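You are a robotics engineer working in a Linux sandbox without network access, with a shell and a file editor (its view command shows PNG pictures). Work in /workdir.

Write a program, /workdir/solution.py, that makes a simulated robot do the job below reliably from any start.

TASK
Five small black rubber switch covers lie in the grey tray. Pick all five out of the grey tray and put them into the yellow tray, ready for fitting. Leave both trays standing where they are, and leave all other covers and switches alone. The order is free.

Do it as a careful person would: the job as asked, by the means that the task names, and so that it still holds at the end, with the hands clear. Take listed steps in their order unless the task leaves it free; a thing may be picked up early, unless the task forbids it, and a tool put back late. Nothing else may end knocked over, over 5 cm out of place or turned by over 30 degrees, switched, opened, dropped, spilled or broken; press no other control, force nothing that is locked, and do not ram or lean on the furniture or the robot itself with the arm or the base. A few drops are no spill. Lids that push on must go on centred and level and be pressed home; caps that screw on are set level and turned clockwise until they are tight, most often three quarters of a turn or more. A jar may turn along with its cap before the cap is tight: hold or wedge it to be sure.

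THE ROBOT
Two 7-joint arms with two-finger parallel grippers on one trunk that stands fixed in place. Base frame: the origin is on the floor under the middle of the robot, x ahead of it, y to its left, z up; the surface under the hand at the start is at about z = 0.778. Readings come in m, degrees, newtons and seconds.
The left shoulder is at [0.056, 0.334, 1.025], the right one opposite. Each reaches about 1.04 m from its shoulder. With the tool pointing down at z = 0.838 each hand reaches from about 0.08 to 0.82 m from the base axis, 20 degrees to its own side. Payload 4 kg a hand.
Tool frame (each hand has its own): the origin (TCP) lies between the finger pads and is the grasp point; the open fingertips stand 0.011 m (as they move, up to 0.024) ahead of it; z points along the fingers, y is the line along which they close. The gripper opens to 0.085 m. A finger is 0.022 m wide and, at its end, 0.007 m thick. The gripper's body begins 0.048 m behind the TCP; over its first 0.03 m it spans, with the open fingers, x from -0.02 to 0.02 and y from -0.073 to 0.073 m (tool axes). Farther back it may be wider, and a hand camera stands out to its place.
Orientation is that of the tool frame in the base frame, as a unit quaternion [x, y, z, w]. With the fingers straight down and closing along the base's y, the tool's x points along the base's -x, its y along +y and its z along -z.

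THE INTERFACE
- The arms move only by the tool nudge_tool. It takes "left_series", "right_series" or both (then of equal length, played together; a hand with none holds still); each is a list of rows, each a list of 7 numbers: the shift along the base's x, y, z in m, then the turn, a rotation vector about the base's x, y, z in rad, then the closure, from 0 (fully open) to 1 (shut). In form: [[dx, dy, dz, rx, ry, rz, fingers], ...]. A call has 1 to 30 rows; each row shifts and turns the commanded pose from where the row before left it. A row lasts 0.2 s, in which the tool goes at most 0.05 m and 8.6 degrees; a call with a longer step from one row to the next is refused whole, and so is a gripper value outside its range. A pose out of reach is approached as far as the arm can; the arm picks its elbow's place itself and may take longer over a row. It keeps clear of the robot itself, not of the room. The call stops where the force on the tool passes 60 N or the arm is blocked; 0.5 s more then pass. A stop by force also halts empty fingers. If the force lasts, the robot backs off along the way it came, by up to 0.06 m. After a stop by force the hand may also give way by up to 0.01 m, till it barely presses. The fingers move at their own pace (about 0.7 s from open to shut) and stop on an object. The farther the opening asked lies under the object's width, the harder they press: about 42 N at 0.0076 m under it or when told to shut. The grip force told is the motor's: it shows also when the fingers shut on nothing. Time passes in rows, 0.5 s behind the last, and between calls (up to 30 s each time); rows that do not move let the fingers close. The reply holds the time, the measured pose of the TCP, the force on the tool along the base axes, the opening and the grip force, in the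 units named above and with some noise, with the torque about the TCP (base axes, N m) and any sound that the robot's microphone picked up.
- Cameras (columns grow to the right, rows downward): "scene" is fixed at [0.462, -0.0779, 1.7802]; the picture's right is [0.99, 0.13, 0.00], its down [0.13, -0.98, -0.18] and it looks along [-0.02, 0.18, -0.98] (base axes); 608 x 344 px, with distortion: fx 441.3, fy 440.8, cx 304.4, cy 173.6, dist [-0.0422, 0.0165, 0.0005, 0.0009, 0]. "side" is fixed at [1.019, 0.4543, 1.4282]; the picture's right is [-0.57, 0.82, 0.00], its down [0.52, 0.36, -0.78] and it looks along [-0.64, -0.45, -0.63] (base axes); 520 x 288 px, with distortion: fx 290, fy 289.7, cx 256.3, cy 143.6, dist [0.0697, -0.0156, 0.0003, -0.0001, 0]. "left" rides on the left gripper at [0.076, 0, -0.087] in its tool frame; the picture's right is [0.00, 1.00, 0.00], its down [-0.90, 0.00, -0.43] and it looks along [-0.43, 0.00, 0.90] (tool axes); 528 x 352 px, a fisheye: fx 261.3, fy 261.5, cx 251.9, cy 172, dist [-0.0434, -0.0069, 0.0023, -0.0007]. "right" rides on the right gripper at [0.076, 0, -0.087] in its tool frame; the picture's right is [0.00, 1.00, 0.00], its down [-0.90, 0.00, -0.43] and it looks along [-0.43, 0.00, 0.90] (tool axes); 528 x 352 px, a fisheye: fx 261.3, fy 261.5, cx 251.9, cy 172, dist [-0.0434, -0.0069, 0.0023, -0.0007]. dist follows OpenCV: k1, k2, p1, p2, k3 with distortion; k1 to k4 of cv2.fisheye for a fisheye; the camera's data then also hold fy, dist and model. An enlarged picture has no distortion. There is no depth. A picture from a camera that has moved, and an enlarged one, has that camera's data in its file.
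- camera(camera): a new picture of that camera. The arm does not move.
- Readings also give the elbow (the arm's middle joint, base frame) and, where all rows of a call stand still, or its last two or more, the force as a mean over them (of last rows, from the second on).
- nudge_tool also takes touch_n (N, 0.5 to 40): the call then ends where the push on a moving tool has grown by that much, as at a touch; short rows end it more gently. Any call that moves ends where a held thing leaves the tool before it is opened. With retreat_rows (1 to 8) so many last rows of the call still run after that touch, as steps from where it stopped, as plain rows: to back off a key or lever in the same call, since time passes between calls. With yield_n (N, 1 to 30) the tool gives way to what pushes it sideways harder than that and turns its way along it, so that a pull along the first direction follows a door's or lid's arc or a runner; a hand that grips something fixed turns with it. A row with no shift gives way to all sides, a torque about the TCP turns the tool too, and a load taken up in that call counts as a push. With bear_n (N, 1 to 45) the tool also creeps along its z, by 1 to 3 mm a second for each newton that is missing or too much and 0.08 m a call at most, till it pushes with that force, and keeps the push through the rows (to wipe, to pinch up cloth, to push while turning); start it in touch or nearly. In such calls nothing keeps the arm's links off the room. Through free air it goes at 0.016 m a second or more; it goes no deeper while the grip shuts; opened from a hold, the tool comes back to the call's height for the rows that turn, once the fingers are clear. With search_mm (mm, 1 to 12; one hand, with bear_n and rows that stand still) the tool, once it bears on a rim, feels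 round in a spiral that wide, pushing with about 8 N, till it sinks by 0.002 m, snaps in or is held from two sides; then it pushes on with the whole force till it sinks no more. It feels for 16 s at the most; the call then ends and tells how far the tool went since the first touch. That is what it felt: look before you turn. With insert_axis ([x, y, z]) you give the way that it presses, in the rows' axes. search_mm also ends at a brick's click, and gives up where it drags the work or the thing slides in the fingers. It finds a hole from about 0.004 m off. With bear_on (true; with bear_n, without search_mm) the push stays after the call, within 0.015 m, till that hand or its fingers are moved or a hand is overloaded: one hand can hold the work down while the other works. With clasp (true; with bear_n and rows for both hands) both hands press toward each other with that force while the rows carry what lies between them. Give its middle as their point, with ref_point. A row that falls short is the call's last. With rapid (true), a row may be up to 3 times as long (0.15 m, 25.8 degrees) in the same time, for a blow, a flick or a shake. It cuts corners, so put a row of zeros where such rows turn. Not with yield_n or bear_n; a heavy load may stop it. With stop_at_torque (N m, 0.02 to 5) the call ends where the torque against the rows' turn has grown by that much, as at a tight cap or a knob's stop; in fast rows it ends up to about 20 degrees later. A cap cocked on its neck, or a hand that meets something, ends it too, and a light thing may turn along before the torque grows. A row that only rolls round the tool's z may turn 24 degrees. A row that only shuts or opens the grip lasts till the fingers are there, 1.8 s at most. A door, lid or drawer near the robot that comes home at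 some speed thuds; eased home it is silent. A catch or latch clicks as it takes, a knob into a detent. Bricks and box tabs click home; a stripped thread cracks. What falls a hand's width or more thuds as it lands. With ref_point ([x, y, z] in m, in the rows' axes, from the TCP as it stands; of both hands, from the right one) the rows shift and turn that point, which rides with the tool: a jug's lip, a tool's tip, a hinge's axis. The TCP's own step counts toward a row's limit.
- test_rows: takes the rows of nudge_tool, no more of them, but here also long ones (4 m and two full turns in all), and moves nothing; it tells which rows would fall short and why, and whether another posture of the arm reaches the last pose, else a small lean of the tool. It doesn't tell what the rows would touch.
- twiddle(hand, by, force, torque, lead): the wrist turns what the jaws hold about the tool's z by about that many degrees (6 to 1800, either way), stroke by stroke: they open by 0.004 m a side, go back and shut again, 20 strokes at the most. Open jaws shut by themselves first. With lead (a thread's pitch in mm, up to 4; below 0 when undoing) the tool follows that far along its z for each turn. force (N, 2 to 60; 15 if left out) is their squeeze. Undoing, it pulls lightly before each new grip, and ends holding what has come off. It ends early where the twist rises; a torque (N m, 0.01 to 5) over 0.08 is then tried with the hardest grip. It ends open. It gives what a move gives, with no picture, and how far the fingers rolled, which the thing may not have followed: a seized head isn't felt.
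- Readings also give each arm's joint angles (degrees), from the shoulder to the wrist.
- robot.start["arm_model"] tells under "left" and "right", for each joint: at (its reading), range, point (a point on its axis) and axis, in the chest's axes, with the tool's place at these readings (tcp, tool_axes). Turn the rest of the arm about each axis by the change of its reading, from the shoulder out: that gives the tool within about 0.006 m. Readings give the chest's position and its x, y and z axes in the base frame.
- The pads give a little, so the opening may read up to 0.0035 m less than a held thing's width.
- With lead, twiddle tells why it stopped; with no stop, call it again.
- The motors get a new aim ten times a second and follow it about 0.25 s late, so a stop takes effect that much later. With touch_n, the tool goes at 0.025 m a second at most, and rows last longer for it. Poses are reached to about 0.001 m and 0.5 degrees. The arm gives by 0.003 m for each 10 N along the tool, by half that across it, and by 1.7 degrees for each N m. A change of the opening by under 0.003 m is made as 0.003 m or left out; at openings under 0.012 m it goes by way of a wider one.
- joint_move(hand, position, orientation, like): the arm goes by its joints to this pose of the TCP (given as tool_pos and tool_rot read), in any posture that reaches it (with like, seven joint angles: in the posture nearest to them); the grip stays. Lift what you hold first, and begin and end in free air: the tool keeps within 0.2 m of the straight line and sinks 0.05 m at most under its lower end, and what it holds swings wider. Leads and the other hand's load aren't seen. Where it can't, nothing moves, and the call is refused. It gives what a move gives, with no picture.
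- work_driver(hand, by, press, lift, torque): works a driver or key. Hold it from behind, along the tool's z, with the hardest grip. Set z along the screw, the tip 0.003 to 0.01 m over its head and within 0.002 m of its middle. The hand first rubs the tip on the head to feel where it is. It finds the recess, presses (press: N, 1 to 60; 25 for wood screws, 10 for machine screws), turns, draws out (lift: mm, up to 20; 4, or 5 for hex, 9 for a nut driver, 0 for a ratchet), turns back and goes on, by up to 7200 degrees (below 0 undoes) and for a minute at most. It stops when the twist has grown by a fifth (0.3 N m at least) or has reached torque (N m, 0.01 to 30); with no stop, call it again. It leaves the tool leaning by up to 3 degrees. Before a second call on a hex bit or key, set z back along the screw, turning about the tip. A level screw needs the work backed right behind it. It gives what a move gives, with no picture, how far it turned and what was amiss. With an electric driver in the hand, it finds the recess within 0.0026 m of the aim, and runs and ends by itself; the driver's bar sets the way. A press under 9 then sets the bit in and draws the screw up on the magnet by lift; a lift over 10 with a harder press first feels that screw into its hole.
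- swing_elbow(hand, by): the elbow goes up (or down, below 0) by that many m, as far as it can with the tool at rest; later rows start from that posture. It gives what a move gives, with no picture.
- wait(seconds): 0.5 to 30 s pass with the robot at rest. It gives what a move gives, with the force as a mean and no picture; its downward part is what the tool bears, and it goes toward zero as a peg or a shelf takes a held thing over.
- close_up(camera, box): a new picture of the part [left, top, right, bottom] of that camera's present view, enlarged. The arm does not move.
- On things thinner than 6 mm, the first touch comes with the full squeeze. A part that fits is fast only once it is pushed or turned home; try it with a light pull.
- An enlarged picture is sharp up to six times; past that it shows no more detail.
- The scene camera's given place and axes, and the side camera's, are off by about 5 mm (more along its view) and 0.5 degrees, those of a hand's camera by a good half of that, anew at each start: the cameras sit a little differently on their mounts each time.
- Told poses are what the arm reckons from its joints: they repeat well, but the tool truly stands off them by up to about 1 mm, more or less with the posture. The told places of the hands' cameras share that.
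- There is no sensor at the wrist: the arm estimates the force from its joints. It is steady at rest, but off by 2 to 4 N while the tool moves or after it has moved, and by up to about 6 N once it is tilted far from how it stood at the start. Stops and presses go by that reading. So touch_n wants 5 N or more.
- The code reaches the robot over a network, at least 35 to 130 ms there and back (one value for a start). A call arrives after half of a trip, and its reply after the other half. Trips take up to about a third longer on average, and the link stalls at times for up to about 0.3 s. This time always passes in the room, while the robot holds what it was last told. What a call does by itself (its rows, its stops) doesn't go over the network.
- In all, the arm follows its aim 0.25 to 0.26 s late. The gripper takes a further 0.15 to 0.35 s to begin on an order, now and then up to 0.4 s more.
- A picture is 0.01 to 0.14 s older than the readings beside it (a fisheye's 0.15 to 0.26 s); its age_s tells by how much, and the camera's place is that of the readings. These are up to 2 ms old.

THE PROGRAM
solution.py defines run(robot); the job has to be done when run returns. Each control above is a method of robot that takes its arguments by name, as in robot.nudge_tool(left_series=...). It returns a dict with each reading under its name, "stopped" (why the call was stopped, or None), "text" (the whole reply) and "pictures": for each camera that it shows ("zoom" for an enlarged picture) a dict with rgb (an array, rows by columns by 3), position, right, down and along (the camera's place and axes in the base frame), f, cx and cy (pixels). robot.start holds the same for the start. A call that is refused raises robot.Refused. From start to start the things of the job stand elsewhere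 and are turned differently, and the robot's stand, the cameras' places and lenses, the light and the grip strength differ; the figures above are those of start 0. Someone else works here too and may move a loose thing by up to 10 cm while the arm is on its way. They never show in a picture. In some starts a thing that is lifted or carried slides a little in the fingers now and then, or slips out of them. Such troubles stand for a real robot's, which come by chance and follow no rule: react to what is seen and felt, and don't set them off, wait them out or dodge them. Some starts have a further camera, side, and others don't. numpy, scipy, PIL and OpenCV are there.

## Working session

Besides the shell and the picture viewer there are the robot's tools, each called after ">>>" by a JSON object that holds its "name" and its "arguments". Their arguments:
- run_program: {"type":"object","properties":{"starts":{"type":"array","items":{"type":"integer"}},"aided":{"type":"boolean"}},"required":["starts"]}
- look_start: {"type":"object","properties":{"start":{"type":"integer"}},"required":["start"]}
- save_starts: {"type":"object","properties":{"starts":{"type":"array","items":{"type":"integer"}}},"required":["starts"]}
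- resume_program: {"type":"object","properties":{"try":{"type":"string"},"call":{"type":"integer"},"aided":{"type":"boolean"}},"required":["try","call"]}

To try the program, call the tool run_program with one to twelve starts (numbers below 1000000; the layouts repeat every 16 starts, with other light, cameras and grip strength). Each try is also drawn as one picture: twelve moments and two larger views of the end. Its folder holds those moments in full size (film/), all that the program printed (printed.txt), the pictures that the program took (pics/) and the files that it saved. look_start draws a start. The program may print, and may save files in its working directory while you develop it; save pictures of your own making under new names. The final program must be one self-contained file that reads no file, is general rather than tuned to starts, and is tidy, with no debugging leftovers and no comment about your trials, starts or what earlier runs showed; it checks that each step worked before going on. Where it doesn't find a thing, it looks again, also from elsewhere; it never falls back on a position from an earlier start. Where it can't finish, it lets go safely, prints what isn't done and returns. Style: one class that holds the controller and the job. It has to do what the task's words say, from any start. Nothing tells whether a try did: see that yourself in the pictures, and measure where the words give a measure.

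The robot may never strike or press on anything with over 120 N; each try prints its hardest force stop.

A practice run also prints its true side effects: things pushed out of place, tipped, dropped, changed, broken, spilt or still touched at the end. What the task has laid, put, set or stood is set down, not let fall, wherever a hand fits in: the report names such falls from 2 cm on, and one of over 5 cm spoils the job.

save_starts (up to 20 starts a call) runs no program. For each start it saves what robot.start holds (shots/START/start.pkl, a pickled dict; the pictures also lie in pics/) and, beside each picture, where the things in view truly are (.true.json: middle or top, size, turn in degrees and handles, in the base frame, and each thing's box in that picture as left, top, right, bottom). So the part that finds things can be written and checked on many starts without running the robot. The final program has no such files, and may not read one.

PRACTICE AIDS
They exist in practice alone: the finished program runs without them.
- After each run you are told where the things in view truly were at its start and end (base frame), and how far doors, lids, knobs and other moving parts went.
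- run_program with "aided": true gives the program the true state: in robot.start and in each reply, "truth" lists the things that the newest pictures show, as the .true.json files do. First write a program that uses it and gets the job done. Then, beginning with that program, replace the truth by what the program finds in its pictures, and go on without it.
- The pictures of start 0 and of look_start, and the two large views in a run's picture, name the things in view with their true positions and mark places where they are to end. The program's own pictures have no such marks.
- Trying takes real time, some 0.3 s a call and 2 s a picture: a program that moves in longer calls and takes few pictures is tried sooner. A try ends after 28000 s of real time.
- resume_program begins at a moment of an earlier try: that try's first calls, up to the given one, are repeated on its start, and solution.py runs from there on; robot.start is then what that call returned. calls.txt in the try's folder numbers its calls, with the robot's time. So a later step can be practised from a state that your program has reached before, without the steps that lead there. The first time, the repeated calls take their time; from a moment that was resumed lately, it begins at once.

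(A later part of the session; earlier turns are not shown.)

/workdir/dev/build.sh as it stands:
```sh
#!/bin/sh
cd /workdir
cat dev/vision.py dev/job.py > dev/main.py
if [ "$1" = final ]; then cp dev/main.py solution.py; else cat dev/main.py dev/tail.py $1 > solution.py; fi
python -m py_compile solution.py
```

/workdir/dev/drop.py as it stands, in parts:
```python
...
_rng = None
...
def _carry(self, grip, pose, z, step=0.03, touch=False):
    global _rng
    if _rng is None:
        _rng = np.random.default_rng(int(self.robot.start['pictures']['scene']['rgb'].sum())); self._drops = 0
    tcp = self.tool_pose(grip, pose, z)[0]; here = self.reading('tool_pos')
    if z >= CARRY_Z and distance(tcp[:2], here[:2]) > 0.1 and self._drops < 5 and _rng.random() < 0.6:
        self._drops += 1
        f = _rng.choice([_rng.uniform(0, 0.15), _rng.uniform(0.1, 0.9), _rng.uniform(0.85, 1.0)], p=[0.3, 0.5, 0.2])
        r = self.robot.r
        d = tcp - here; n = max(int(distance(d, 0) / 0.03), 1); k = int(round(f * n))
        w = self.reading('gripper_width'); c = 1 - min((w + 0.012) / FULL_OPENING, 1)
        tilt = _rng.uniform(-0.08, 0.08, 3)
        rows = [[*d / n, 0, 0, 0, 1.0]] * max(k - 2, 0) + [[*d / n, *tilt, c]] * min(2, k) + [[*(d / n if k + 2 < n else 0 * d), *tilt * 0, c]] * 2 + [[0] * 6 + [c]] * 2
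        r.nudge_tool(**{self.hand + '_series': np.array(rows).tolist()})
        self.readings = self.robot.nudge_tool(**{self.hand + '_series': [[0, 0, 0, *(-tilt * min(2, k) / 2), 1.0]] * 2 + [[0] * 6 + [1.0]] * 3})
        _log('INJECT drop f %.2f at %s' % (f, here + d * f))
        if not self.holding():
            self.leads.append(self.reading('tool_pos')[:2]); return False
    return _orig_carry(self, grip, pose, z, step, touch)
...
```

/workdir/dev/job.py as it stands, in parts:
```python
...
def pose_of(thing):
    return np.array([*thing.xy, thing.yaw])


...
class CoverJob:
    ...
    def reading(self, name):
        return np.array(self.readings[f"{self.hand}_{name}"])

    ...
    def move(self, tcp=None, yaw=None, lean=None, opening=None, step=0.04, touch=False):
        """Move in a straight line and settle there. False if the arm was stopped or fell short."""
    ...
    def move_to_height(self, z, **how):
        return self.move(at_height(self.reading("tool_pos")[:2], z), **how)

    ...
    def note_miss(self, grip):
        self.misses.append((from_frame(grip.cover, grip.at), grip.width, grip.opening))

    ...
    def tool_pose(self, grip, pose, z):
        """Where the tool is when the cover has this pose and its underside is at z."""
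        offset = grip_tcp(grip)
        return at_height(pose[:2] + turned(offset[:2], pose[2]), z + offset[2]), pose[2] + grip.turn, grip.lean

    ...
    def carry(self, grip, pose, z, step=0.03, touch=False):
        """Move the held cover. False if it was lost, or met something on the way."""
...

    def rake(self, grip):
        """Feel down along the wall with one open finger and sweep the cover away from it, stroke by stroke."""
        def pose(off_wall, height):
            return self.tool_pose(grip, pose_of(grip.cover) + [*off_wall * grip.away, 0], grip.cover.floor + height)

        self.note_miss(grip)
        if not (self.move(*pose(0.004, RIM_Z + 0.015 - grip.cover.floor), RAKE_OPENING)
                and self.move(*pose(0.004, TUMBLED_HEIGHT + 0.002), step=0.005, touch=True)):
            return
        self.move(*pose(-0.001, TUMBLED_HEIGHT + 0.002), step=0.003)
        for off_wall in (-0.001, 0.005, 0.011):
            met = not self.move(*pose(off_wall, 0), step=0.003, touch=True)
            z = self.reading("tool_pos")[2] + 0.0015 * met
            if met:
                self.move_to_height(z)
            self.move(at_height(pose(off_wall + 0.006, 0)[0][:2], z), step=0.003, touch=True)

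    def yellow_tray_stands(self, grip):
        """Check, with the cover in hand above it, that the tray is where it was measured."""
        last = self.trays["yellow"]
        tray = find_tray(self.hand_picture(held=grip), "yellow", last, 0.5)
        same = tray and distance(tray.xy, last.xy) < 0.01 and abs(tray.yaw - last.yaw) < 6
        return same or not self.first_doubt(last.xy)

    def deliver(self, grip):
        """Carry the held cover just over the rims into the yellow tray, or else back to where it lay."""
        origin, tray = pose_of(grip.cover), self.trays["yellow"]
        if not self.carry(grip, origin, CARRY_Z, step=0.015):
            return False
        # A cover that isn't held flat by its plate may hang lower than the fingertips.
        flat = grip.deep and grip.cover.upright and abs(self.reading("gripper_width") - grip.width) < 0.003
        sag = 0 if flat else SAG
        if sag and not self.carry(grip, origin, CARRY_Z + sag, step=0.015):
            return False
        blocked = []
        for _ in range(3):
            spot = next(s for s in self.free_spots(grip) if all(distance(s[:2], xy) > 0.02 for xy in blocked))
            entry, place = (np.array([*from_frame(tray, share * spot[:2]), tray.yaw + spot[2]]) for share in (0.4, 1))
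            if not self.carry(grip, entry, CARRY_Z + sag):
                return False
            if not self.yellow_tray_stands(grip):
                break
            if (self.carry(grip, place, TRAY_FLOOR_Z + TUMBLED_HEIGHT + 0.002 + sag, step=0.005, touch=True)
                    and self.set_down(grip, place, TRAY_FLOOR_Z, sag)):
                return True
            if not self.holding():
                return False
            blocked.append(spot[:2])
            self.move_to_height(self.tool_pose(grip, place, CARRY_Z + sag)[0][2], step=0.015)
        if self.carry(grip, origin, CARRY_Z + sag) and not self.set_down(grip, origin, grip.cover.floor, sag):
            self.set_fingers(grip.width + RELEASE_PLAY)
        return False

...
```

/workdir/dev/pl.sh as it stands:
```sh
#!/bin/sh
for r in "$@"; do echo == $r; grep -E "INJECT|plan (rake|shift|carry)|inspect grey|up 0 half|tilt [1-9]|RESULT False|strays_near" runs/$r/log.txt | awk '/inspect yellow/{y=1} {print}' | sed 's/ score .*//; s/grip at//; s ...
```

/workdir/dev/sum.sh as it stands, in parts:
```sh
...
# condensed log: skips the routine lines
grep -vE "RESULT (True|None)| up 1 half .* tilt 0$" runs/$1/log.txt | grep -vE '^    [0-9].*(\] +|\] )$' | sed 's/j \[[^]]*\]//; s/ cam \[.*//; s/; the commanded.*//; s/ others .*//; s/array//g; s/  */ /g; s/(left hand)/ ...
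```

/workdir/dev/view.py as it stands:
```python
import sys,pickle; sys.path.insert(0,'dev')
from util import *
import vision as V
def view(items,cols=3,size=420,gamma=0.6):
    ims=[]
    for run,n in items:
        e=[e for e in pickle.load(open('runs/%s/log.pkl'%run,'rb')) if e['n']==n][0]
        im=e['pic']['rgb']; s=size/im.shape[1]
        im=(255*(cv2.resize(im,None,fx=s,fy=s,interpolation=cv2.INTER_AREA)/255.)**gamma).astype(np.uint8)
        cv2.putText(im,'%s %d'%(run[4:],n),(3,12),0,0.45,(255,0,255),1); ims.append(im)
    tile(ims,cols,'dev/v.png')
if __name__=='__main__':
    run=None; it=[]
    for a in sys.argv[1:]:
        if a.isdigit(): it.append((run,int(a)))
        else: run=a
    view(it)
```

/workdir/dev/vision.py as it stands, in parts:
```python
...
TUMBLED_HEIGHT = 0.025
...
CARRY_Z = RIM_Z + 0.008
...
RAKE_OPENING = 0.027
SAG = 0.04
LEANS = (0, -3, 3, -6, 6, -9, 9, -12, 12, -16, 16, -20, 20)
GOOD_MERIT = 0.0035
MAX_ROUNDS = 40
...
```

>>> {"name": "run_program", "arguments": {"starts": [18,20,21,22,23,25], "aided": true}}

```text
start 18: the program ran to its end; ended at 456 s after 246 calls; force stops 0; side effects: none; picture: runs/020_start18/film.png
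truly, at the start (base frame, m): new rubber cover middle [0.691, 0.068, 0.79], turned -133.0 degrees; yellow rework tray middle [0.361, -0.088, 0.8], turned -168.0 degrees; new rubber cover middle [0.706, 0.121, 0.79], turned -135.0 degrees; new rubber cover middle [0.647, 0.055, 0.79], turned -133.0 degrees; new rubber cover middle [0.743, 0.084, 0.79], turned -135.0 degrees; new rubber cover middle [0.684, 0.013, 0.79], turned -135.0 degrees; green OK tray middle [0.682, -0.138, 0.802], turned -135.0 degrees; parts scale tare button middle [0.597, -0.349, 0.799], slid to -0.0 (shut 0.0, open 0.002); cover's boot middle [0.656, 0.065, 0.8], slid to 0.0 (shut 0.0, open 0.004); cover's boot middle [0.694, 0.023, 0.8], slid to 0.0 (shut 0.0, open 0.004); cover's boot middle [0.716, 0.13, 0.8], slid to 0.0 (shut 0.0, open 0.004); cover's boot middle [0.701, 0.078, 0.8], slid to 0.0 (shut 0.0, open 0.004); grey counting tray middle [0.7, 0.078, 0.8], turned -135.0 degrees; parts scale middle [0.697, -0.371, 0.789], turned -135.0 degrees; cover's boot middle [0.752, 0.093, 0.8], slid to 0.0 (shut 0.0, open 0.004)
truly, at the end (base frame, m): new rubber cover middle [0.368, -0.111, 0.79], turned -78.0 degrees; yellow rework tray middle [0.383, -0.08, 0.8], turned -170.0 degrees; new rubber cover middle [0.38, -0.053, 0.79], turned 100.0 degrees; new rubber cover middle [0.419, -0.097, 0.791], turned 100.0 degrees; new rubber cover middle [0.338, -0.06, 0.79], turned 100.0 degrees; new rubber cover middle [0.421, -0.046, 0.79], turned 100.0 degrees; parts scale tare button middle [0.597, -0.349, 0.799], slid to -0.0 (shut 0.0, open 0.002)
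truly, parts that move: parts scale tare button slides from 0 (shut) to 2 (open) mm: -0 at the start, -0 to -0 on the way, -0 at the end; cover's boot slides from 0 (shut) to 4 (open) mm: 0 at the start, 0 to 0.3 on the way, 0.1 at the end; tester's air valve turns from 0 (shut) to 90 (open) degrees: 90 at the start, 90 to 90 on the way, 90 at the end; start button slides from 0 (shut) to 4 (open) mm: -0 at the start, -0 to -0 on the way, -0 at the end; count reset button slides from 0 (shut) to 4 (open) mm: -0 at the start, -0 to -0 on the way, -0 at the end
Done: all 5 covers lie in the yellow tray.
calls 242 time 455.6 leads 10 misses 0 doubts 0

start 20: the program ran to its end; ended at 652 s after 387 calls; force stops 0; side effects: new rubber cover was let fall 4 cm into its place; picture: runs/020_start20/film.png
truly, at the start (base frame, m): new rubber cover middle [0.691, 0.068, 0.79], turned -133.0 degrees; yellow rework tray middle [0.447, -0.124, 0.8], turned 47.0 degrees; new rubber cover middle [0.706, 0.12, 0.79], turned -135.0 degrees; new rubber cover middle [0.647, 0.055, 0.79], turned -133.0 degrees; new rubber cover middle [0.743, 0.084, 0.79], turned -135.0 degrees; new rubber cover middle [0.684, 0.013, 0.79], turned -135.0 degrees; parts scale tare button middle [0.597, -0.349, 0.799], slid to -0.0 (shut 0.0, open 0.002); green OK tray middle [0.682, -0.138, 0.802], turned -135.0 degrees; tester's air valve middle [0.85, -0.221, 0.968], turned to 90.0 degrees (shut 0.0, open 90.0); parts scale middle [0.697, -0.371, 0.789], turned -135.0 degrees; cover's boot middle [0.656, 0.065, 0.8], slid to 0.0 (shut 0.0, open 0.004); count reset button middle [0.905, -0.177, 0.968], slid to -0.0 (shut 0.0, open 0.004); cover's boot middle [0.716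, 0.13, 0.8], slid to 0.0 (shut 0.0, open 0.004); grey counting tray middle [0.7, 0.078, 0.8], turned -135.0 degrees; cover's boot middle [0.752, 0.093, 0.8], slid to 0.0 (shut 0.0, open 0.004)
truly, at the end (base frame, m): new rubber cover middle [0.493, -0.106, 0.793], turned -40.0 degrees; yellow rework tray middle [0.447, -0.125, 0.8], turned 47.0 degrees; new rubber cover middle [0.399, -0.138, 0.79], turned 138.0 degrees; new rubber cover middle [0.455, -0.074, 0.79], turned 137.0 degrees; new rubber cover middle [0.466, -0.157, 0.793], turned -174.0 degrees; new rubber cover middle [0.403, -0.117, 0.796], turned 10.0 degrees; parts scale tare button middle [0.597, -0.349, 0.799], slid to -0.0 (shut 0.0, open 0.002); cover's boot middle [0.409, -0.147, 0.8], slid to 0.0 (shut 0.0, open 0.004)
truly, parts that move: parts scale tare button slides from 0 (shut) to 2 (open) mm: -0 at the start, -0 to -0 on the way, -0 at the end; tester's air valve turns from 0 (shut) to 90 (open) degrees: 90 at the start, 90 to 90 on the way, 90 at the end; cover's boot slides from 0 (shut) to 4 (open) mm: 0 at the start, 0 to 4.2 on the way, 0 at the end; count reset button slides from 0 (shut) to 4 (open) mm: -0 at the start, -0 to -0 on the way, -0 at the end; start button slides from 0 (shut) to 4 (open) mm: -0 at the start, -0 to -0 on the way, -0 at the end; tester's power switch turns from 0 (shut) to 90 (open) degrees: 90 at the start, 90 to 90 on the way, 90 at the end
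Not done: only 3 of 5 covers were seen in the yellow tray.
calls 382 time 652.2 leads 8 misses 12 doubts 5

start 21: the program ran to its end; ended at 396 s after 216 calls; force stops 0; side effects: cover was dropped, not set down; new rubber cover was let fall 8 cm into its place; picture: runs/020_start21/film.png
truly, at the start (base frame, m): new rubber cover middle [0.691, 0.068, 0.79], turned -133.0 degrees; yellow rework tray middle [0.38, -0.105, 0.8], turned -109.0 degrees; new rubber cover middle [0.706, 0.121, 0.79], turned -135.0 degrees; new rubber cover middle [0.647, 0.055, 0.79], turned -133.0 degrees; new rubber cover middle [0.743, 0.084, 0.79], turned -135.0 degrees; new rubber cover middle [0.684, 0.013, 0.79], turned -135.0 degrees; green OK tray middle [0.682, -0.138, 0.802], turned -135.0 degrees; parts scale tare button middle [0.597, -0.349, 0.799], slid to -0.0 (shut 0.0, open 0.002); grey counting tray middle [0.7, 0.078, 0.8], turned -135.0 degrees; tester's air valve middle [0.85, -0.221, 0.968], turned to 90.0 degrees (shut 0.0, open 90.0); parts scale middle [0.697, -0.371, 0.789], turned -135.0 degrees
truly, at the end (base frame, m): new rubber cover middle [0.398, -0.091, 0.792], turned 83.0 degrees; yellow rework tray middle [0.38, -0.105, 0.8], turned -109.0 degrees; new rubber cover middle [0.369, -0.057, 0.79], turned 159.0 degrees; new rubber cover middle [0.355, -0.097, 0.79], turned 161.0 degrees; new rubber cover middle [0.34, -0.137, 0.79], turned 161.0 degrees; new rubber cover middle [0.396, -0.135, 0.79], turned -19.0 degrees; parts scale tare button middle [0.597, -0.349, 0.799], slid to -0.0 (shut 0.0, open 0.002); cover's boot middle [0.353, -0.141, 0.8], slid to 0.0 (shut 0.0, open 0.004)
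truly, parts that move: parts scale tare button slides from 0 (shut) to 2 (open) mm: -0 at the start, -0 to -0 on the way, -0 at the end; tester's air valve turns from 0 (shut) to 90 (open) degrees: 90 at the start, 90 to 90 on the way, 90 at the end; count reset button slides from 0 (shut) to 4 (open) mm: -0 at the start, -0 to -0 on the way, -0 at the end; cover's boot slides from 0 (shut) to 4 (open) mm: 0 at the start, 0 to 2 on the way, 0 at the end
Done: all 5 covers lie in the yellow tray.
calls 211 time 396.2 leads 9 misses 0 doubts 4

start 22: the program ran to its end; ended at 602 s after 333 calls; force stops 0; side effects: none; picture: runs/020_start22/film.png
truly, at the start (base frame, m): new rubber cover middle [0.656, 0.032, 0.79], turned -133.0 degrees; yellow rework tray middle [0.443, -0.016, 0.8], turned 126.0 degrees; new rubber cover middle [0.671, 0.085, 0.79], turned -135.0 degrees; new rubber cover middle [0.612, 0.02, 0.79], turned -133.0 degrees; new rubber cover middle [0.707, 0.048, 0.79], turned -135.0 degrees; new rubber cover middle [0.649, -0.022, 0.79], turned -135.0 degrees; green OK tray middle [0.647, -0.173, 0.802], turned -135.0 degrees; parts scale tare button middle [0.561, -0.385, 0.799], slid to -0.0 (shut 0.0, open 0.002); grey counting tray middle [0.665, 0.042, 0.8], turned -135.0 degrees; tester's air valve middle [0.815, -0.256, 0.968], turned to 90.0 degrees (shut 0.0, open 90.0); cover's boot middle [0.717, 0.058, 0.8], slid to 0.0 (shut 0.0, open 0.004)
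truly, at the end (base frame, m): new rubber cover middle [0.447, 0.025, 0.79], turned 34.0 degrees; yellow rework tray middle [0.443, -0.016, 0.8], turned 126.0 degrees; new rubber cover middle [0.447, -0.065, 0.79], turned -143.0 degrees; new rubber cover middle [0.397, 0.003, 0.79], turned 36.0 degrees; new rubber cover middle [0.481, 0.0, 0.806], turned -178.0 degrees; new rubber cover middle [0.421, -0.032, 0.79], turned -144.0 degrees; parts scale tare button middle [0.561, -0.385, 0.799], slid to -0.0 (shut 0.0, open 0.002); parts scale middle [0.661, -0.407, 0.789], turned -135.0 degrees
truly, parts that move: parts scale tare button slides from 0 (shut) to 2 (open) mm: -0 at the start, -0 to -0 on the way, -0 at the end; tester's air valve turns from 0 (shut) to 90 (open) degrees: 90 at the start, 90 to 90 on the way, 90 at the end; cover's boot slides from 0 (shut) to 4 (open) mm: 0 at the start, 0 to 4.2 on the way, 0 at the end; count reset button slides from 0 (shut) to 4 (open) mm: -0 at the start, -0 to -0 on the way, -0 at the end
Done: all 5 covers lie in the yellow tray.
calls 328 time 601.6 leads 9 misses 7 doubts 2

start 23: the program ran to its end; ended at 517 s after 274 calls; force stops 0; side effects: new rubber cover was let fall 4 cm into its place; new rubber cover was let fall 5 cm into its place; picture: runs/020_start23/film.png
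truly, at the start (base frame, m): new rubber cover middle [0.691, 0.068, 0.79], turned -133.0 degrees; yellow rework tray middle [0.448, 0.073, 0.8], turned 35.0 degrees; new rubber cover middle [0.706, 0.121, 0.79], turned -135.0 degrees; new rubber cover middle [0.647, 0.055, 0.79], turned -133.0 degrees; new rubber cover middle [0.743, 0.084, 0.79], turned -135.0 degrees; new rubber cover middle [0.684, 0.013, 0.79], turned -135.0 degrees; parts scale tare button middle [0.597, -0.349, 0.799], slid to -0.0 (shut 0.0, open 0.002); green OK tray middle [0.682, -0.138, 0.802], turned -135.0 degrees; cover's boot middle [0.694, 0.023, 0.8], slid to 0.0 (shut 0.0, open 0.004); parts scale middle [0.697, -0.371, 0.789], turned -135.0 degrees; tester's air valve middle [0.85, -0.221, 0.968], turned to 90.0 degrees (shut 0.0, open 90.0)
truly, at the end (base frame, m): new rubber cover middle [0.398, 0.072, 0.79], turned 124.0 degrees; yellow rework tray middle [0.448, 0.072, 0.8], turned 35.0 degrees; new rubber cover middle [0.432, 0.095, 0.79], turned -55.0 degrees; new rubber cover middle [0.446, 0.038, 0.79], turned 125.0 degrees; new rubber cover middle [0.504, 0.067, 0.79], turned -153.0 degrees; new rubber cover middle [0.467, 0.119, 0.79], turned 125.0 degrees; parts scale tare button middle [0.597, -0.349, 0.799], slid to -0.0 (shut 0.0, open 0.002)
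truly, parts that move: parts scale tare button slides from 0 (shut) to 2 (open) mm: -0 at the start, -0 to -0 on the way, -0 at the end; cover's boot slides from 0 (shut) to 4 (open) mm: 0 at the start, 0 to 0.2 on the way, 0 at the end; tester's air valve turns from 0 (shut) to 90 (open) degrees: 90 at the start, 90 to 90 on the way, 90 at the end; count reset button slides from 0 (shut) to 4 (open) mm: -0 at the start, -0 to -0 on the way, -0 at the end
Done: all 5 covers lie in the yellow tray.
calls 269 time 516.5 leads 5 misses 8 doubts 2

start 25: the program ran to its end; ended at 637 s after 353 calls; force stops 0; side effects: counting tray was pushed out of place; picture: runs/020_start25/film.png
truly, at the start (base frame, m): new rubber cover middle [0.726, 0.103, 0.79], turned -133.0 degrees; yellow rework tray middle [0.386, 0.006, 0.8], turned -139.0 degrees; new rubber cover middle [0.741, 0.156, 0.79], turned -135.0 degrees; new rubber cover middle [0.682, 0.091, 0.79], turned -133.0 degrees; new rubber cover middle [0.778, 0.119, 0.79], turned -135.0 degrees; new rubber cover middle [0.72, 0.048, 0.79], turned -135.0 degrees; green OK tray middle [0.718, -0.103, 0.802], turned -135.0 degrees; parts scale tare button middle [0.632, -0.314, 0.799], slid to -0.0 (shut 0.0, open 0.002); cover's boot middle [0.692, 0.101, 0.8], slid to 0.0 (shut 0.0, open 0.004); cover's boot middle [0.729, 0.058, 0.8], slid to 0.0 (shut 0.0, open 0.004)
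truly, at the end (base frame, m): new rubber cover middle [0.487, 0.054, 0.806], turned 156.0 degrees; yellow rework tray middle [0.385, 0.005, 0.8], turned -139.0 degrees; new rubber cover middle [0.399, 0.054, 0.79], turned 132.0 degrees; new rubber cover middle [0.388, -0.027, 0.79], turned -50.0 degrees; new rubber cover middle [0.337, -0.001, 0.79], turned -50.0 degrees; new rubber cover middle [0.443, 0.098, 0.786], turned -80.0 degrees; parts scale tare button middle [0.632, -0.314, 0.799], slid to -0.0 (shut 0.0, open 0.002)
truly, parts that move: parts scale tare button slides from 0 (shut) to 2 (open) mm: -0 at the start, -0 to -0 on the way, -0 at the end; cover's boot slides from 0 (shut) to 4 (open) mm: 0 at the start, 0 to 2.6 on the way, 0.1 at the end
Stopped: too many attempts have failed.
Not done: only 3 of 5 covers were seen in the yellow tray.
calls 348 time 637.0 leads 5 misses 27 doubts 0
```

```bash
cd /workdir; dev/pl.sh 020_start21 | tail -28; dev/pl.sh 020_start25 | sed -n 1,75p
```

```text
 178 strays_near 330.3 [0.4891, 0.0078, 0.9219] F [0.5, -0.6, 0.1] w 0.0851 j [26, 31, -16, 92, 12, 47, -10] 
179 strays_near [ 0.5348 -0.0257] [(([0.5991, 0.0045]), 45, ([0.025, 0.011]), np.False_, 'err [-0.9 -2.5] dyaw 2 tilt 161')]
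 180 strays_near 332.3 [0.5515, 0.0346, 0.9224] F [0.9, 0.0, -0.5] w 0.0851 j [22, 35, -14, 84, 11, 50, -8] 
181 strays_near [0.5991 0.0045] [(([0.601, 0.007]), 42, ([0.025, 0.011]), np.False_, 'err [ 1. -0.] dyaw -1 tilt 161')]
181 plan carry [0.002 0. ] turn 180 lean 0 w 0.022 op 0.036 h 0.0012 merit 0.0059 up 0
INJECT drop f 0.22 at [ 0.5565 -0.0158 0.896 ]
187 deliver RESULT False
 [-0.0014 0.0284] 91 up 0  sc 0.79 tilt 161
 [-0.024 -0.024] 272 up 0  sc 0.76 tilt 161
191 inspect grey [0.6998 0.075 ] 44.5
 [-0.0011 0.0285] 90 up 0  sc 0.80 tilt 161
 [-0.0239 -0.0266] 271 up 0  sc 0.75 tilt 161
 194 strays_near 360.8 [0.4432, -0.0173, 0.9226] F [-0.9, 0.3, -0.9] w 0.0851 j [31, 28, -16, 96, 12, 46, -10] 
195 strays_near [ 0.4851 -0.0547] [(([ 0.5591, -0.0244]), 243, ([0.025, 0.011]), np.False_, 'err [-1.9 -1.4] dyaw -177 tilt 1
 196 strays_near 362.9 [0.5127, 0.0086, 0.9218] F [-0.1, 0.2, -1.2] w 0.0851 j [26, 32, -14, 89, 11, 48, -8] 
197 strays_near [ 0.5591 -0.0244] [(([ 0.5616, -0.024 ]), 58, ([0.025, 0.011]), np.False_, 'err [ 0.6 -1. ] dyaw -2 tilt 121'
197 plan carry [0.002 0. ] turn 0 lean 0 w 0.022 op 0.036 h 0.0012 merit 0.0059 up 0
INJECT drop f 0.92 at [ 0.4053 -0.0952 0.8963]
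203 deliver RESULT False
 [-0.0014 0.029 ] 91 up 0  sc 0.81 tilt 161
 [-0.024 -0.0264] 271 up 0  sc 0.74 tilt 161
 [0.0394 0.024 ] 272 up 0  sc 0.65 tilt 0
 [ 0.0189 -0.0115] 10 up 0  sc 0.54 tilt 121
207 inspect grey [0.6998 0.075 ] 44.6
 [-0.0012 0.0287] 90 up 0  sc 0.81 tilt 161
 [-0.024 -0.0265] 271 up 0  sc 0.74 tilt 161
 [0.0401 0.0239] 269 up 0  sc 0.67 tilt 0
 [ 0.0187 -0.0134] 12 up 0 half [0.0241 0.0093] sc 0.00 tilt 121
== 020_start25
9 inspect grey [0.7378 0.1128] 45.0
13 inspect grey [0.738 0.1128] 45.0
13 plan carry [-0.004 0. ] turn 0 lean -3 w 0.022 op 0.036 h 0.0018 merit 0.0044 up 1
INJECT drop f 0.26 at [0.6378 0.0776 0.8564]
19 deliver RESULT False
24 inspect grey [0.7387 0.112 ] 45.0
 [-0.0651 0.0519] -42 up 0  sc 0.55 tilt 107
24 plan shift [-0.014 0. ] turn 270 lean -12 w 0.010 op 0.024 h 0.0140 merit 0.0069 up 1
35 inspect grey [0.7325 0.1098] 44.8
 [-0.055 0.0335] 0 up 0 half [0.027 0.0235] sc 0.00 tilt 0
35 plan carry [0.008 0. ] turn 0 lean -3 w 0.022 op 0.036 h 0.0018 merit 0.0044 up 1
INJECT drop f 0.90 at [0.3973 0.0175 0.8568]
41 deliver RESULT False
 [ 0.0268 -0.0025] -33 up 0  sc 0.78 tilt 161
44 plan carry [0.002 0. ] turn 180 lean 0 w 0.022 op 0.036 h 0.0012 merit 0.0059 up 0
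 [-0.0397 0.0257] 273 up 0  sc 0.81 tilt 161
60 inspect grey [0.7327 0.1087] 44.8
 [-0.0555 0.0335] 0 up 0 half [0.0265 0.0235] sc 0.00 tilt 0
60 plan shift [-0.014 0. ] turn 270 lean -3 w 0.010 op 0.024 h 0.0140 merit 0.0069 up 1
71 inspect grey [0.7335 0.1092] 44.8
 [-0.0555 0.0335] 0 up 0 half [0.0265 0.0235] sc 0.00 tilt 0
71 plan carry [0.002 0. ] turn 0 lean -3 w 0.022 op 0.036 h 0.0018 merit 0.0050 up 1
INJECT drop f 0.55 at [0.5432 0.0585 0.8567]
77 deliver RESULT False
 [-0.0397 0.0256] 273 up 0  sc 0.80 tilt 161
82 inspect grey [0.7227 0.1095] 43.5
 [-0.055 0.032] -0 up 0 half [0.027 0.025] sc 0.00 tilt 0
82 plan shift [-0.014 0. ] turn 240 lean 0 w 0.010 op 0.024 h 0.0140 merit 0.0069 up 1
93 inspect grey [0.724 0.11 ] 43.0
 [-0.0581 0.0432] 107 up 0  sc 0.52 tilt 116
 [-0.0545 0.032 ] -0 up 0 half [0.0265 0.025 ] sc 0.00 tilt 0
93 plan carry [0.002 0. ] turn 0 lean 0 w 0.022 op 0.036 h 0.0012 merit 0.0059 up 1
 [-0.0397 0.0256] 273 up 0  sc 0.80 tilt 161
116 inspect grey [0.5738 0.0865] 45.8
 [-0.055 0.031] 0 up 0 half [0.027 0.026] sc 0.00 tilt 0
116 plan rake [-0.0017 0.0395] turn 539 lean 0 w 0.027 op 0.027 h 0.0035 merit -0.0002 up 0
121 inspect grey [0.5675 0.0882] 44.3
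 [-0.0545 0.031 ] 0 up 0 half [0.0275 0.026 ] sc 0.00 tilt 0
121 plan rake [0.0041 0.0395] turn 539 lean 0 w 0.027 op 0.027 h 0.0035 merit -0.0004 up 0
126 inspect grey [0.5668 0.0882] 44.1
 [-0.0645 0.0425] 0 up 0 half [0.0175 0.0145] sc 0.00 tilt 119
126 plan shift [-0.014 0. ] turn 300 lean 0 w 0.010 op 0.024 h 0.0140 merit 0.0069 up 1
137 inspect grey [0.5668 0.089 ] 44.1
 [-0.0663 0.0478] 304 up 0  sc 0.52 tilt 119
137 plan carry [-0.004 0. ] turn 0 lean 0 w 0.022 op 0.036 h 0.0012 merit 0.0053 up 1
INJECT drop f 0.10 at [0.5311 0.0721 0.8559]
143 deliver RESULT False
 [-0.0398 0.0257] 272 up 0  sc 0.81 tilt 161
148 inspect grey [0.567 0.0885] 44.2
 [-0.0579 0.0183] 188 up 1  sc 0.65 tilt 28
 [-0.064 0.043] 0 up 0 half [0.018 0.014] sc 0.00 tilt 119
148 plan shift [-0.014 0. ] turn 300 lean 0 w 0.010 op 0.032 h 0.0140 merit 0.0068 up 1
159 inspect grey [0.5693 0.0857] 45.7
 [-0.0645 0.0445] 0 up 0 half [0.0175 0.0125] sc 0.00 tilt 108
159 plan carry [0.002 0. ] turn 0 lean 0 w 0.022 op 0.036 h 0.0012 merit 0.0059 up 1
INJECT drop f 0.05 at [0.5383 0.0457 0.8564]
165 deliver RESULT False
 [-0.0399 0.0259] 273 up 0  sc 0.82 tilt 161
170 inspect grey [0.5695 0.0855] 45.7
 [-0.0204 0.004 ] 3 up 0  sc 0.84 tilt 161
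 [-0.0645 0.0445] 0 up 0 half [0.0175 0.0125] sc 0.00 tilt 109
170 plan carry [0.002 0. ] turn 180 lean 0 w 0.022 op 0.036 h 0.0012 merit 0.0059 up 0
 [-0.04 0.0257] 272 up 0  sc 0.80 tilt 161
 [-0.0191 -0.0278] 271 up 0  sc 0.76 tilt 161
186 inspect grey [0.5695 0.0855] 45.7
 [-0.0645 0.0445] 0 up 0 half [0.0175 0.0125] sc 0.00 tilt 109
186 plan rake [0.0015 0.026 ] turn 539 lean 0 w 0.027 op 0.027 h 0.0035 merit -0.0001 up 0
191 inspect grey [0.5697 0.0857] 45.8
 [-0.0645 0.0445] -0 up 0 half [0.0175 0.0125] sc 0.00 tilt 110
191 plan rake [0.0015 0.026 ] turn 540 lean 0 w 0.027 op 0.027 h 0.0035 merit -0.0051 up 0
196 inspect grey [0.57 0.0857] 45.7
 [-0.064 0.0445] 0 up 0 half [0.017 0.0125] sc 0.00 tilt 111
196 plan rake [0.0199 0.026 ] turn 539 lean 0 w 0.027 op 0.027 h 0.0035 merit -0.0067 up 0
208 inspect grey [0.5653 0.0865] 45.3
```

```bash
cd /workdir; f() { awk -v a=$2 -v b=$3 '$1>=a && $1<=b' runs/$1/log.txt | grep -vE "^      " | sed 's/j \[[^]]*\]//; s/the force on the tool changed by/T/; s/(left hand)//; s/; the comm.*//' | cut -c1-170; }; f 020_start25 93 116; f 020_start25 117 120;  f 020_start25 187 190; python dev/view.py 020_start25 24 93 95 116 186 208
```

```text
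93 inspect grey [0.724 0.11 ] 43.0 score 0.82 cam [ 0.1 -1.3 -2.5] 0.97
93 plan carry grip at [0.002 0.   ] turn 0 lean 0 w 0.022 op 0.036 h 0.0012 merit 0.0059 cover [0.7414 0.1425] 222 up 1 -> None
    94 take 192.1 [0.7403, 0.1414, 0.8613] F [-0.2, 1.8, -0.1] w 0.0359  
95 still_there RESULT True
    96 take 195.3 [0.74, 0.1417, 0.8082] F [-0.6, 1.4, -0.3] w 0.0359  
    97 take 196.9 [0.74, 0.1417, 0.8083] F [-0.7, 1.5, 0.0] w 0.0225  
97 take RESULT True
    98 deliver 198.6 [0.7399, 0.1408, 0.8552] F [0.7, 4.0, 2.1] w 0.0225  
    99 deliver 202.3 [0.3927, 0.0266, 0.8569] F [0.8, 2.4, -0.9] w 0.0225  
100 yellow_tray_stands RESULT True
    101 deliver 205.1 [0.4007, 0.0542, 0.8341] F [0.0, 1.5, -1.1] w 0.0225  
    102 set_down 206.9 [0.4014, 0.0552, 0.8166] F [-0.9, 1.7, 0.0] w 0.0225  
    103 set_down 208.8 [0.4005, 0.0543, 0.808] F [1.6, 1.4, 0.7] w 0.0225  
    104 set_down 210.4 [0.4005, 0.0545, 0.8071] F [0.9, 0.8, -2.5] w 0.0288  
104 set_down RESULT True
104 deliver RESULT True
    105 inspect 211.9 [0.3999, 0.0545, 0.8613] F [0.9, 0.8, -1.4] w 0.0288  
    106 inspect 213.3 [0.3512, 0.0477, 0.9217] F [1.9, 1.9, -0.4] w 0.0853  
107 inspect yellow [0.388  0.0047] 41.0 score 0.96 cam [ 0.1 -1.3 -2.5] 0.97
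107 plan RESULT None
    108 inspect 216.7 [0.6857, 0.1517, 0.9223] F [0.1, 2.1, -0.5] w 0.0853  
    110 inspect 218.2 [0.6852, 0.1511, 0.9624] F [-0.4, 1.0, -1.4] w 0.0853  
    111 inspect 221.6 [0.3503, 0.4498, 1.0997] F [0.2, 1.9, -0.7] w 0.0853  
    113 inspect 225.0 [0.5366, 0.1077, 1.0168] F [1.5, 1.9, -0.7] w 0.0853  
    115 inspect 226.9 [0.5345, 0.1285, 0.9221] F [1.2, 1.9, -1.5] w 0.0853  
116 inspect grey [0.5738 0.0865] 45.8 score 0.82 cam [ 0.1 -1.3 -2.5] 0.97
116 plan rake grip at [-0.0017  0.0395] turn 539 lean 0 w 0.027 op 0.027 h 0.0035 merit -0.0002 cover [0.5132 0.0687] 46 up 0 -> None
    117 rake 231.2 [0.4865, 0.0917, 0.8648] F [-1.1, 3.1, -0.6] w 0.0273  
    118 rake 233.2 [0.4871, 0.0924, 0.8407] F [-0.2, 2.4, -0.4] w 0.0273  ['stopped in row 7 : T as much as was asked; the c']
118 rake RESULT None
118 plan RESULT None
    119 inspect 234.5 [0.4869, 0.0925, 0.861] F [-1.0, 1.3, -1.2] w 0.0273  
    120 inspect 238.1 [0.534, 0.1259, 0.9221] F [1.3, 1.9, -0.3] w 0.0853  
    187 rake 365.2 [0.4771, 0.0868, 0.8652] F [1.5, 1.1, 0.5] w 0.0273  
    188 rake 366.5 [0.4771, 0.0862, 0.8552] F [1.3, 2.7, 1.0] w 0.0273  ['stopped in row 4 : T as much as was asked; the c']
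188 rake RESULT None
188 plan RESULT None
    189 inspect 367.7 [0.4774, 0.0869, 0.8609] F [0.7, 2.8, -0.2] w 0.0273  
    190 inspect 371.2 [0.5296, 0.1244, 0.9222] F [0.4, 2.1, 0.0] w 0.0853  
```

View /workdir/dev/v.png

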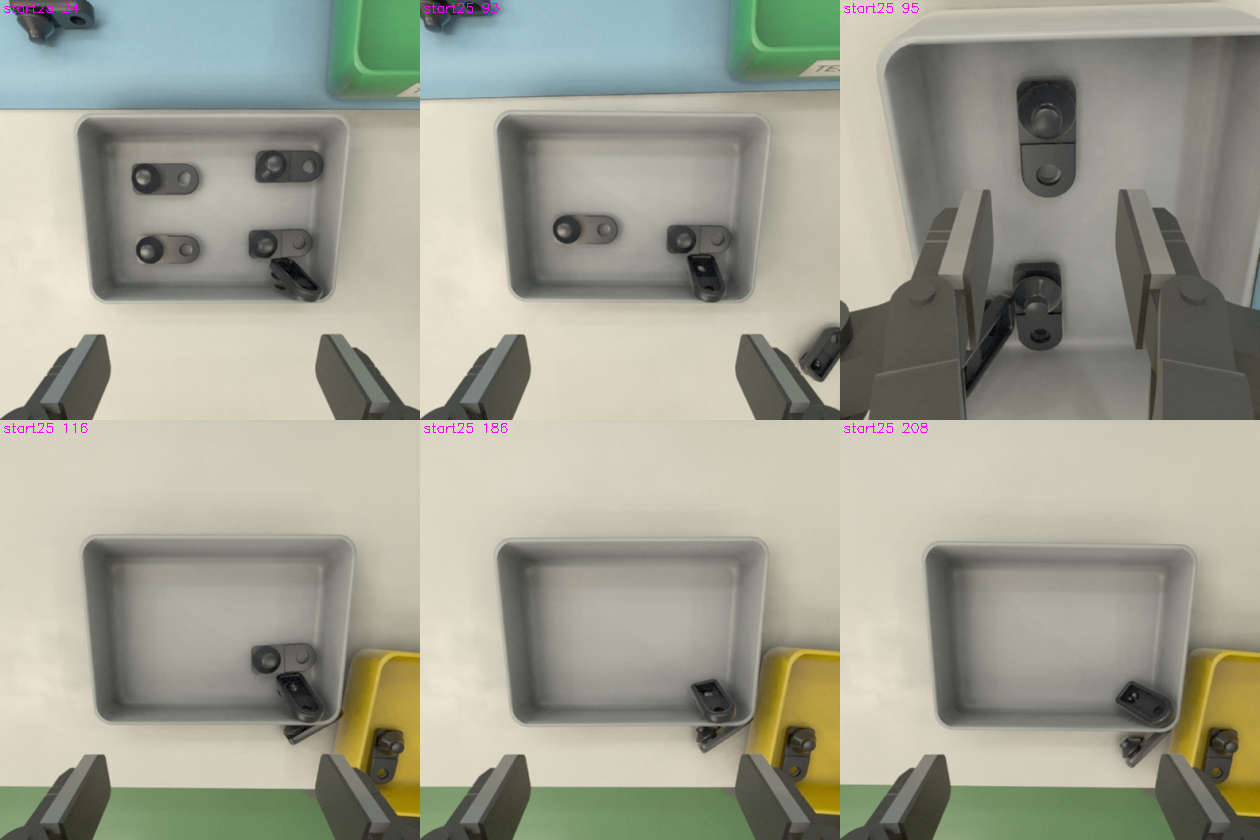

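```bash
cd /workdir; python - <<'EOF'
v=open('dev/vision.py').read()
v=v.replace("SAG = 0.04\n","SAG = 0.04\nHEADROOM = 0.014\n")
open('dev/vision.py','w').write(v)
j=open('dev/job.py').read()
def rep(a,b):
    global j
    assert j.count(a)==1,(j.count(a),a)
    j=j.replace(a,b)
def between(a,b,new):
    global j
    i=j.index(a); k=j.index(b,i); j=j[:i]+new+j[k:]
between("    def rake(self","    def yellow_tray_stands",'''    def rake(self, grip):
        """Feel down along the wall with one open finger and sweep the cover away from it, stroke by stroke."""
        def pose(off_wall, z):
            return self.tool_pose(grip, pose_of(grip.cover) + [*off_wall * grip.away, 0], z)

        self.note_miss(grip)
        if not self.move(*pose(0.004, CARRY_Z + HEADROOM), grip.opening):
            return
        for height, off_wall in ((TUMBLED_HEIGHT, -0.001), (0, 0.005), (0, 0.011), (0, 0.017)):
            (x, y, z), _, _ = pose(off_wall, grip.cover.floor + height)
            if not self.move_to_height(z, step=0.003, touch=True):
                z = self.reading("tool_pos")[2] + 0.0015
                self.move_to_height(z)
            self.move(np.array([x, y, z]), step=0.003, touch=True)

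''')
between("        # A cover that isn't held flat","        blocked = []",'''        # A cover that isn't held flat by its plate may hang low, and a tumbled one may stand higher than a rim.
        flat = grip.deep and grip.cover.upright and abs(self.reading("gripper_width") - grip.width) < 0.003
        sag = 0 if flat else SAG
        z = CARRY_Z + max(sag, HEADROOM * any(not cover.upright for cover in sum(self.contents.values(), [])))
        if z > CARRY_Z and not self.carry(grip, origin, z, step=0.015):
            return False
''')
rep("self.carry(grip, entry, CARRY_Z + sag)","self.carry(grip, entry, z)")
rep("self.tool_pose(grip, place, CARRY_Z + sag)","self.tool_pose(grip, place, z)")
rep("if self.carry(grip, origin, CARRY_Z + sag) and not","if self.carry(grip, origin, z) and not")
open('dev/job.py','w').write(j)
d=open('dev/drop.py').read()
d=d.replace("self._drops < 5 and _rng.random() < 0.6","self._drops < 2 and _rng.random() < 0.45")
open('dev/drop2.py','w').write(d)
EOF
dev/build.sh dev/drop2.py
```

```text
(no output)
```

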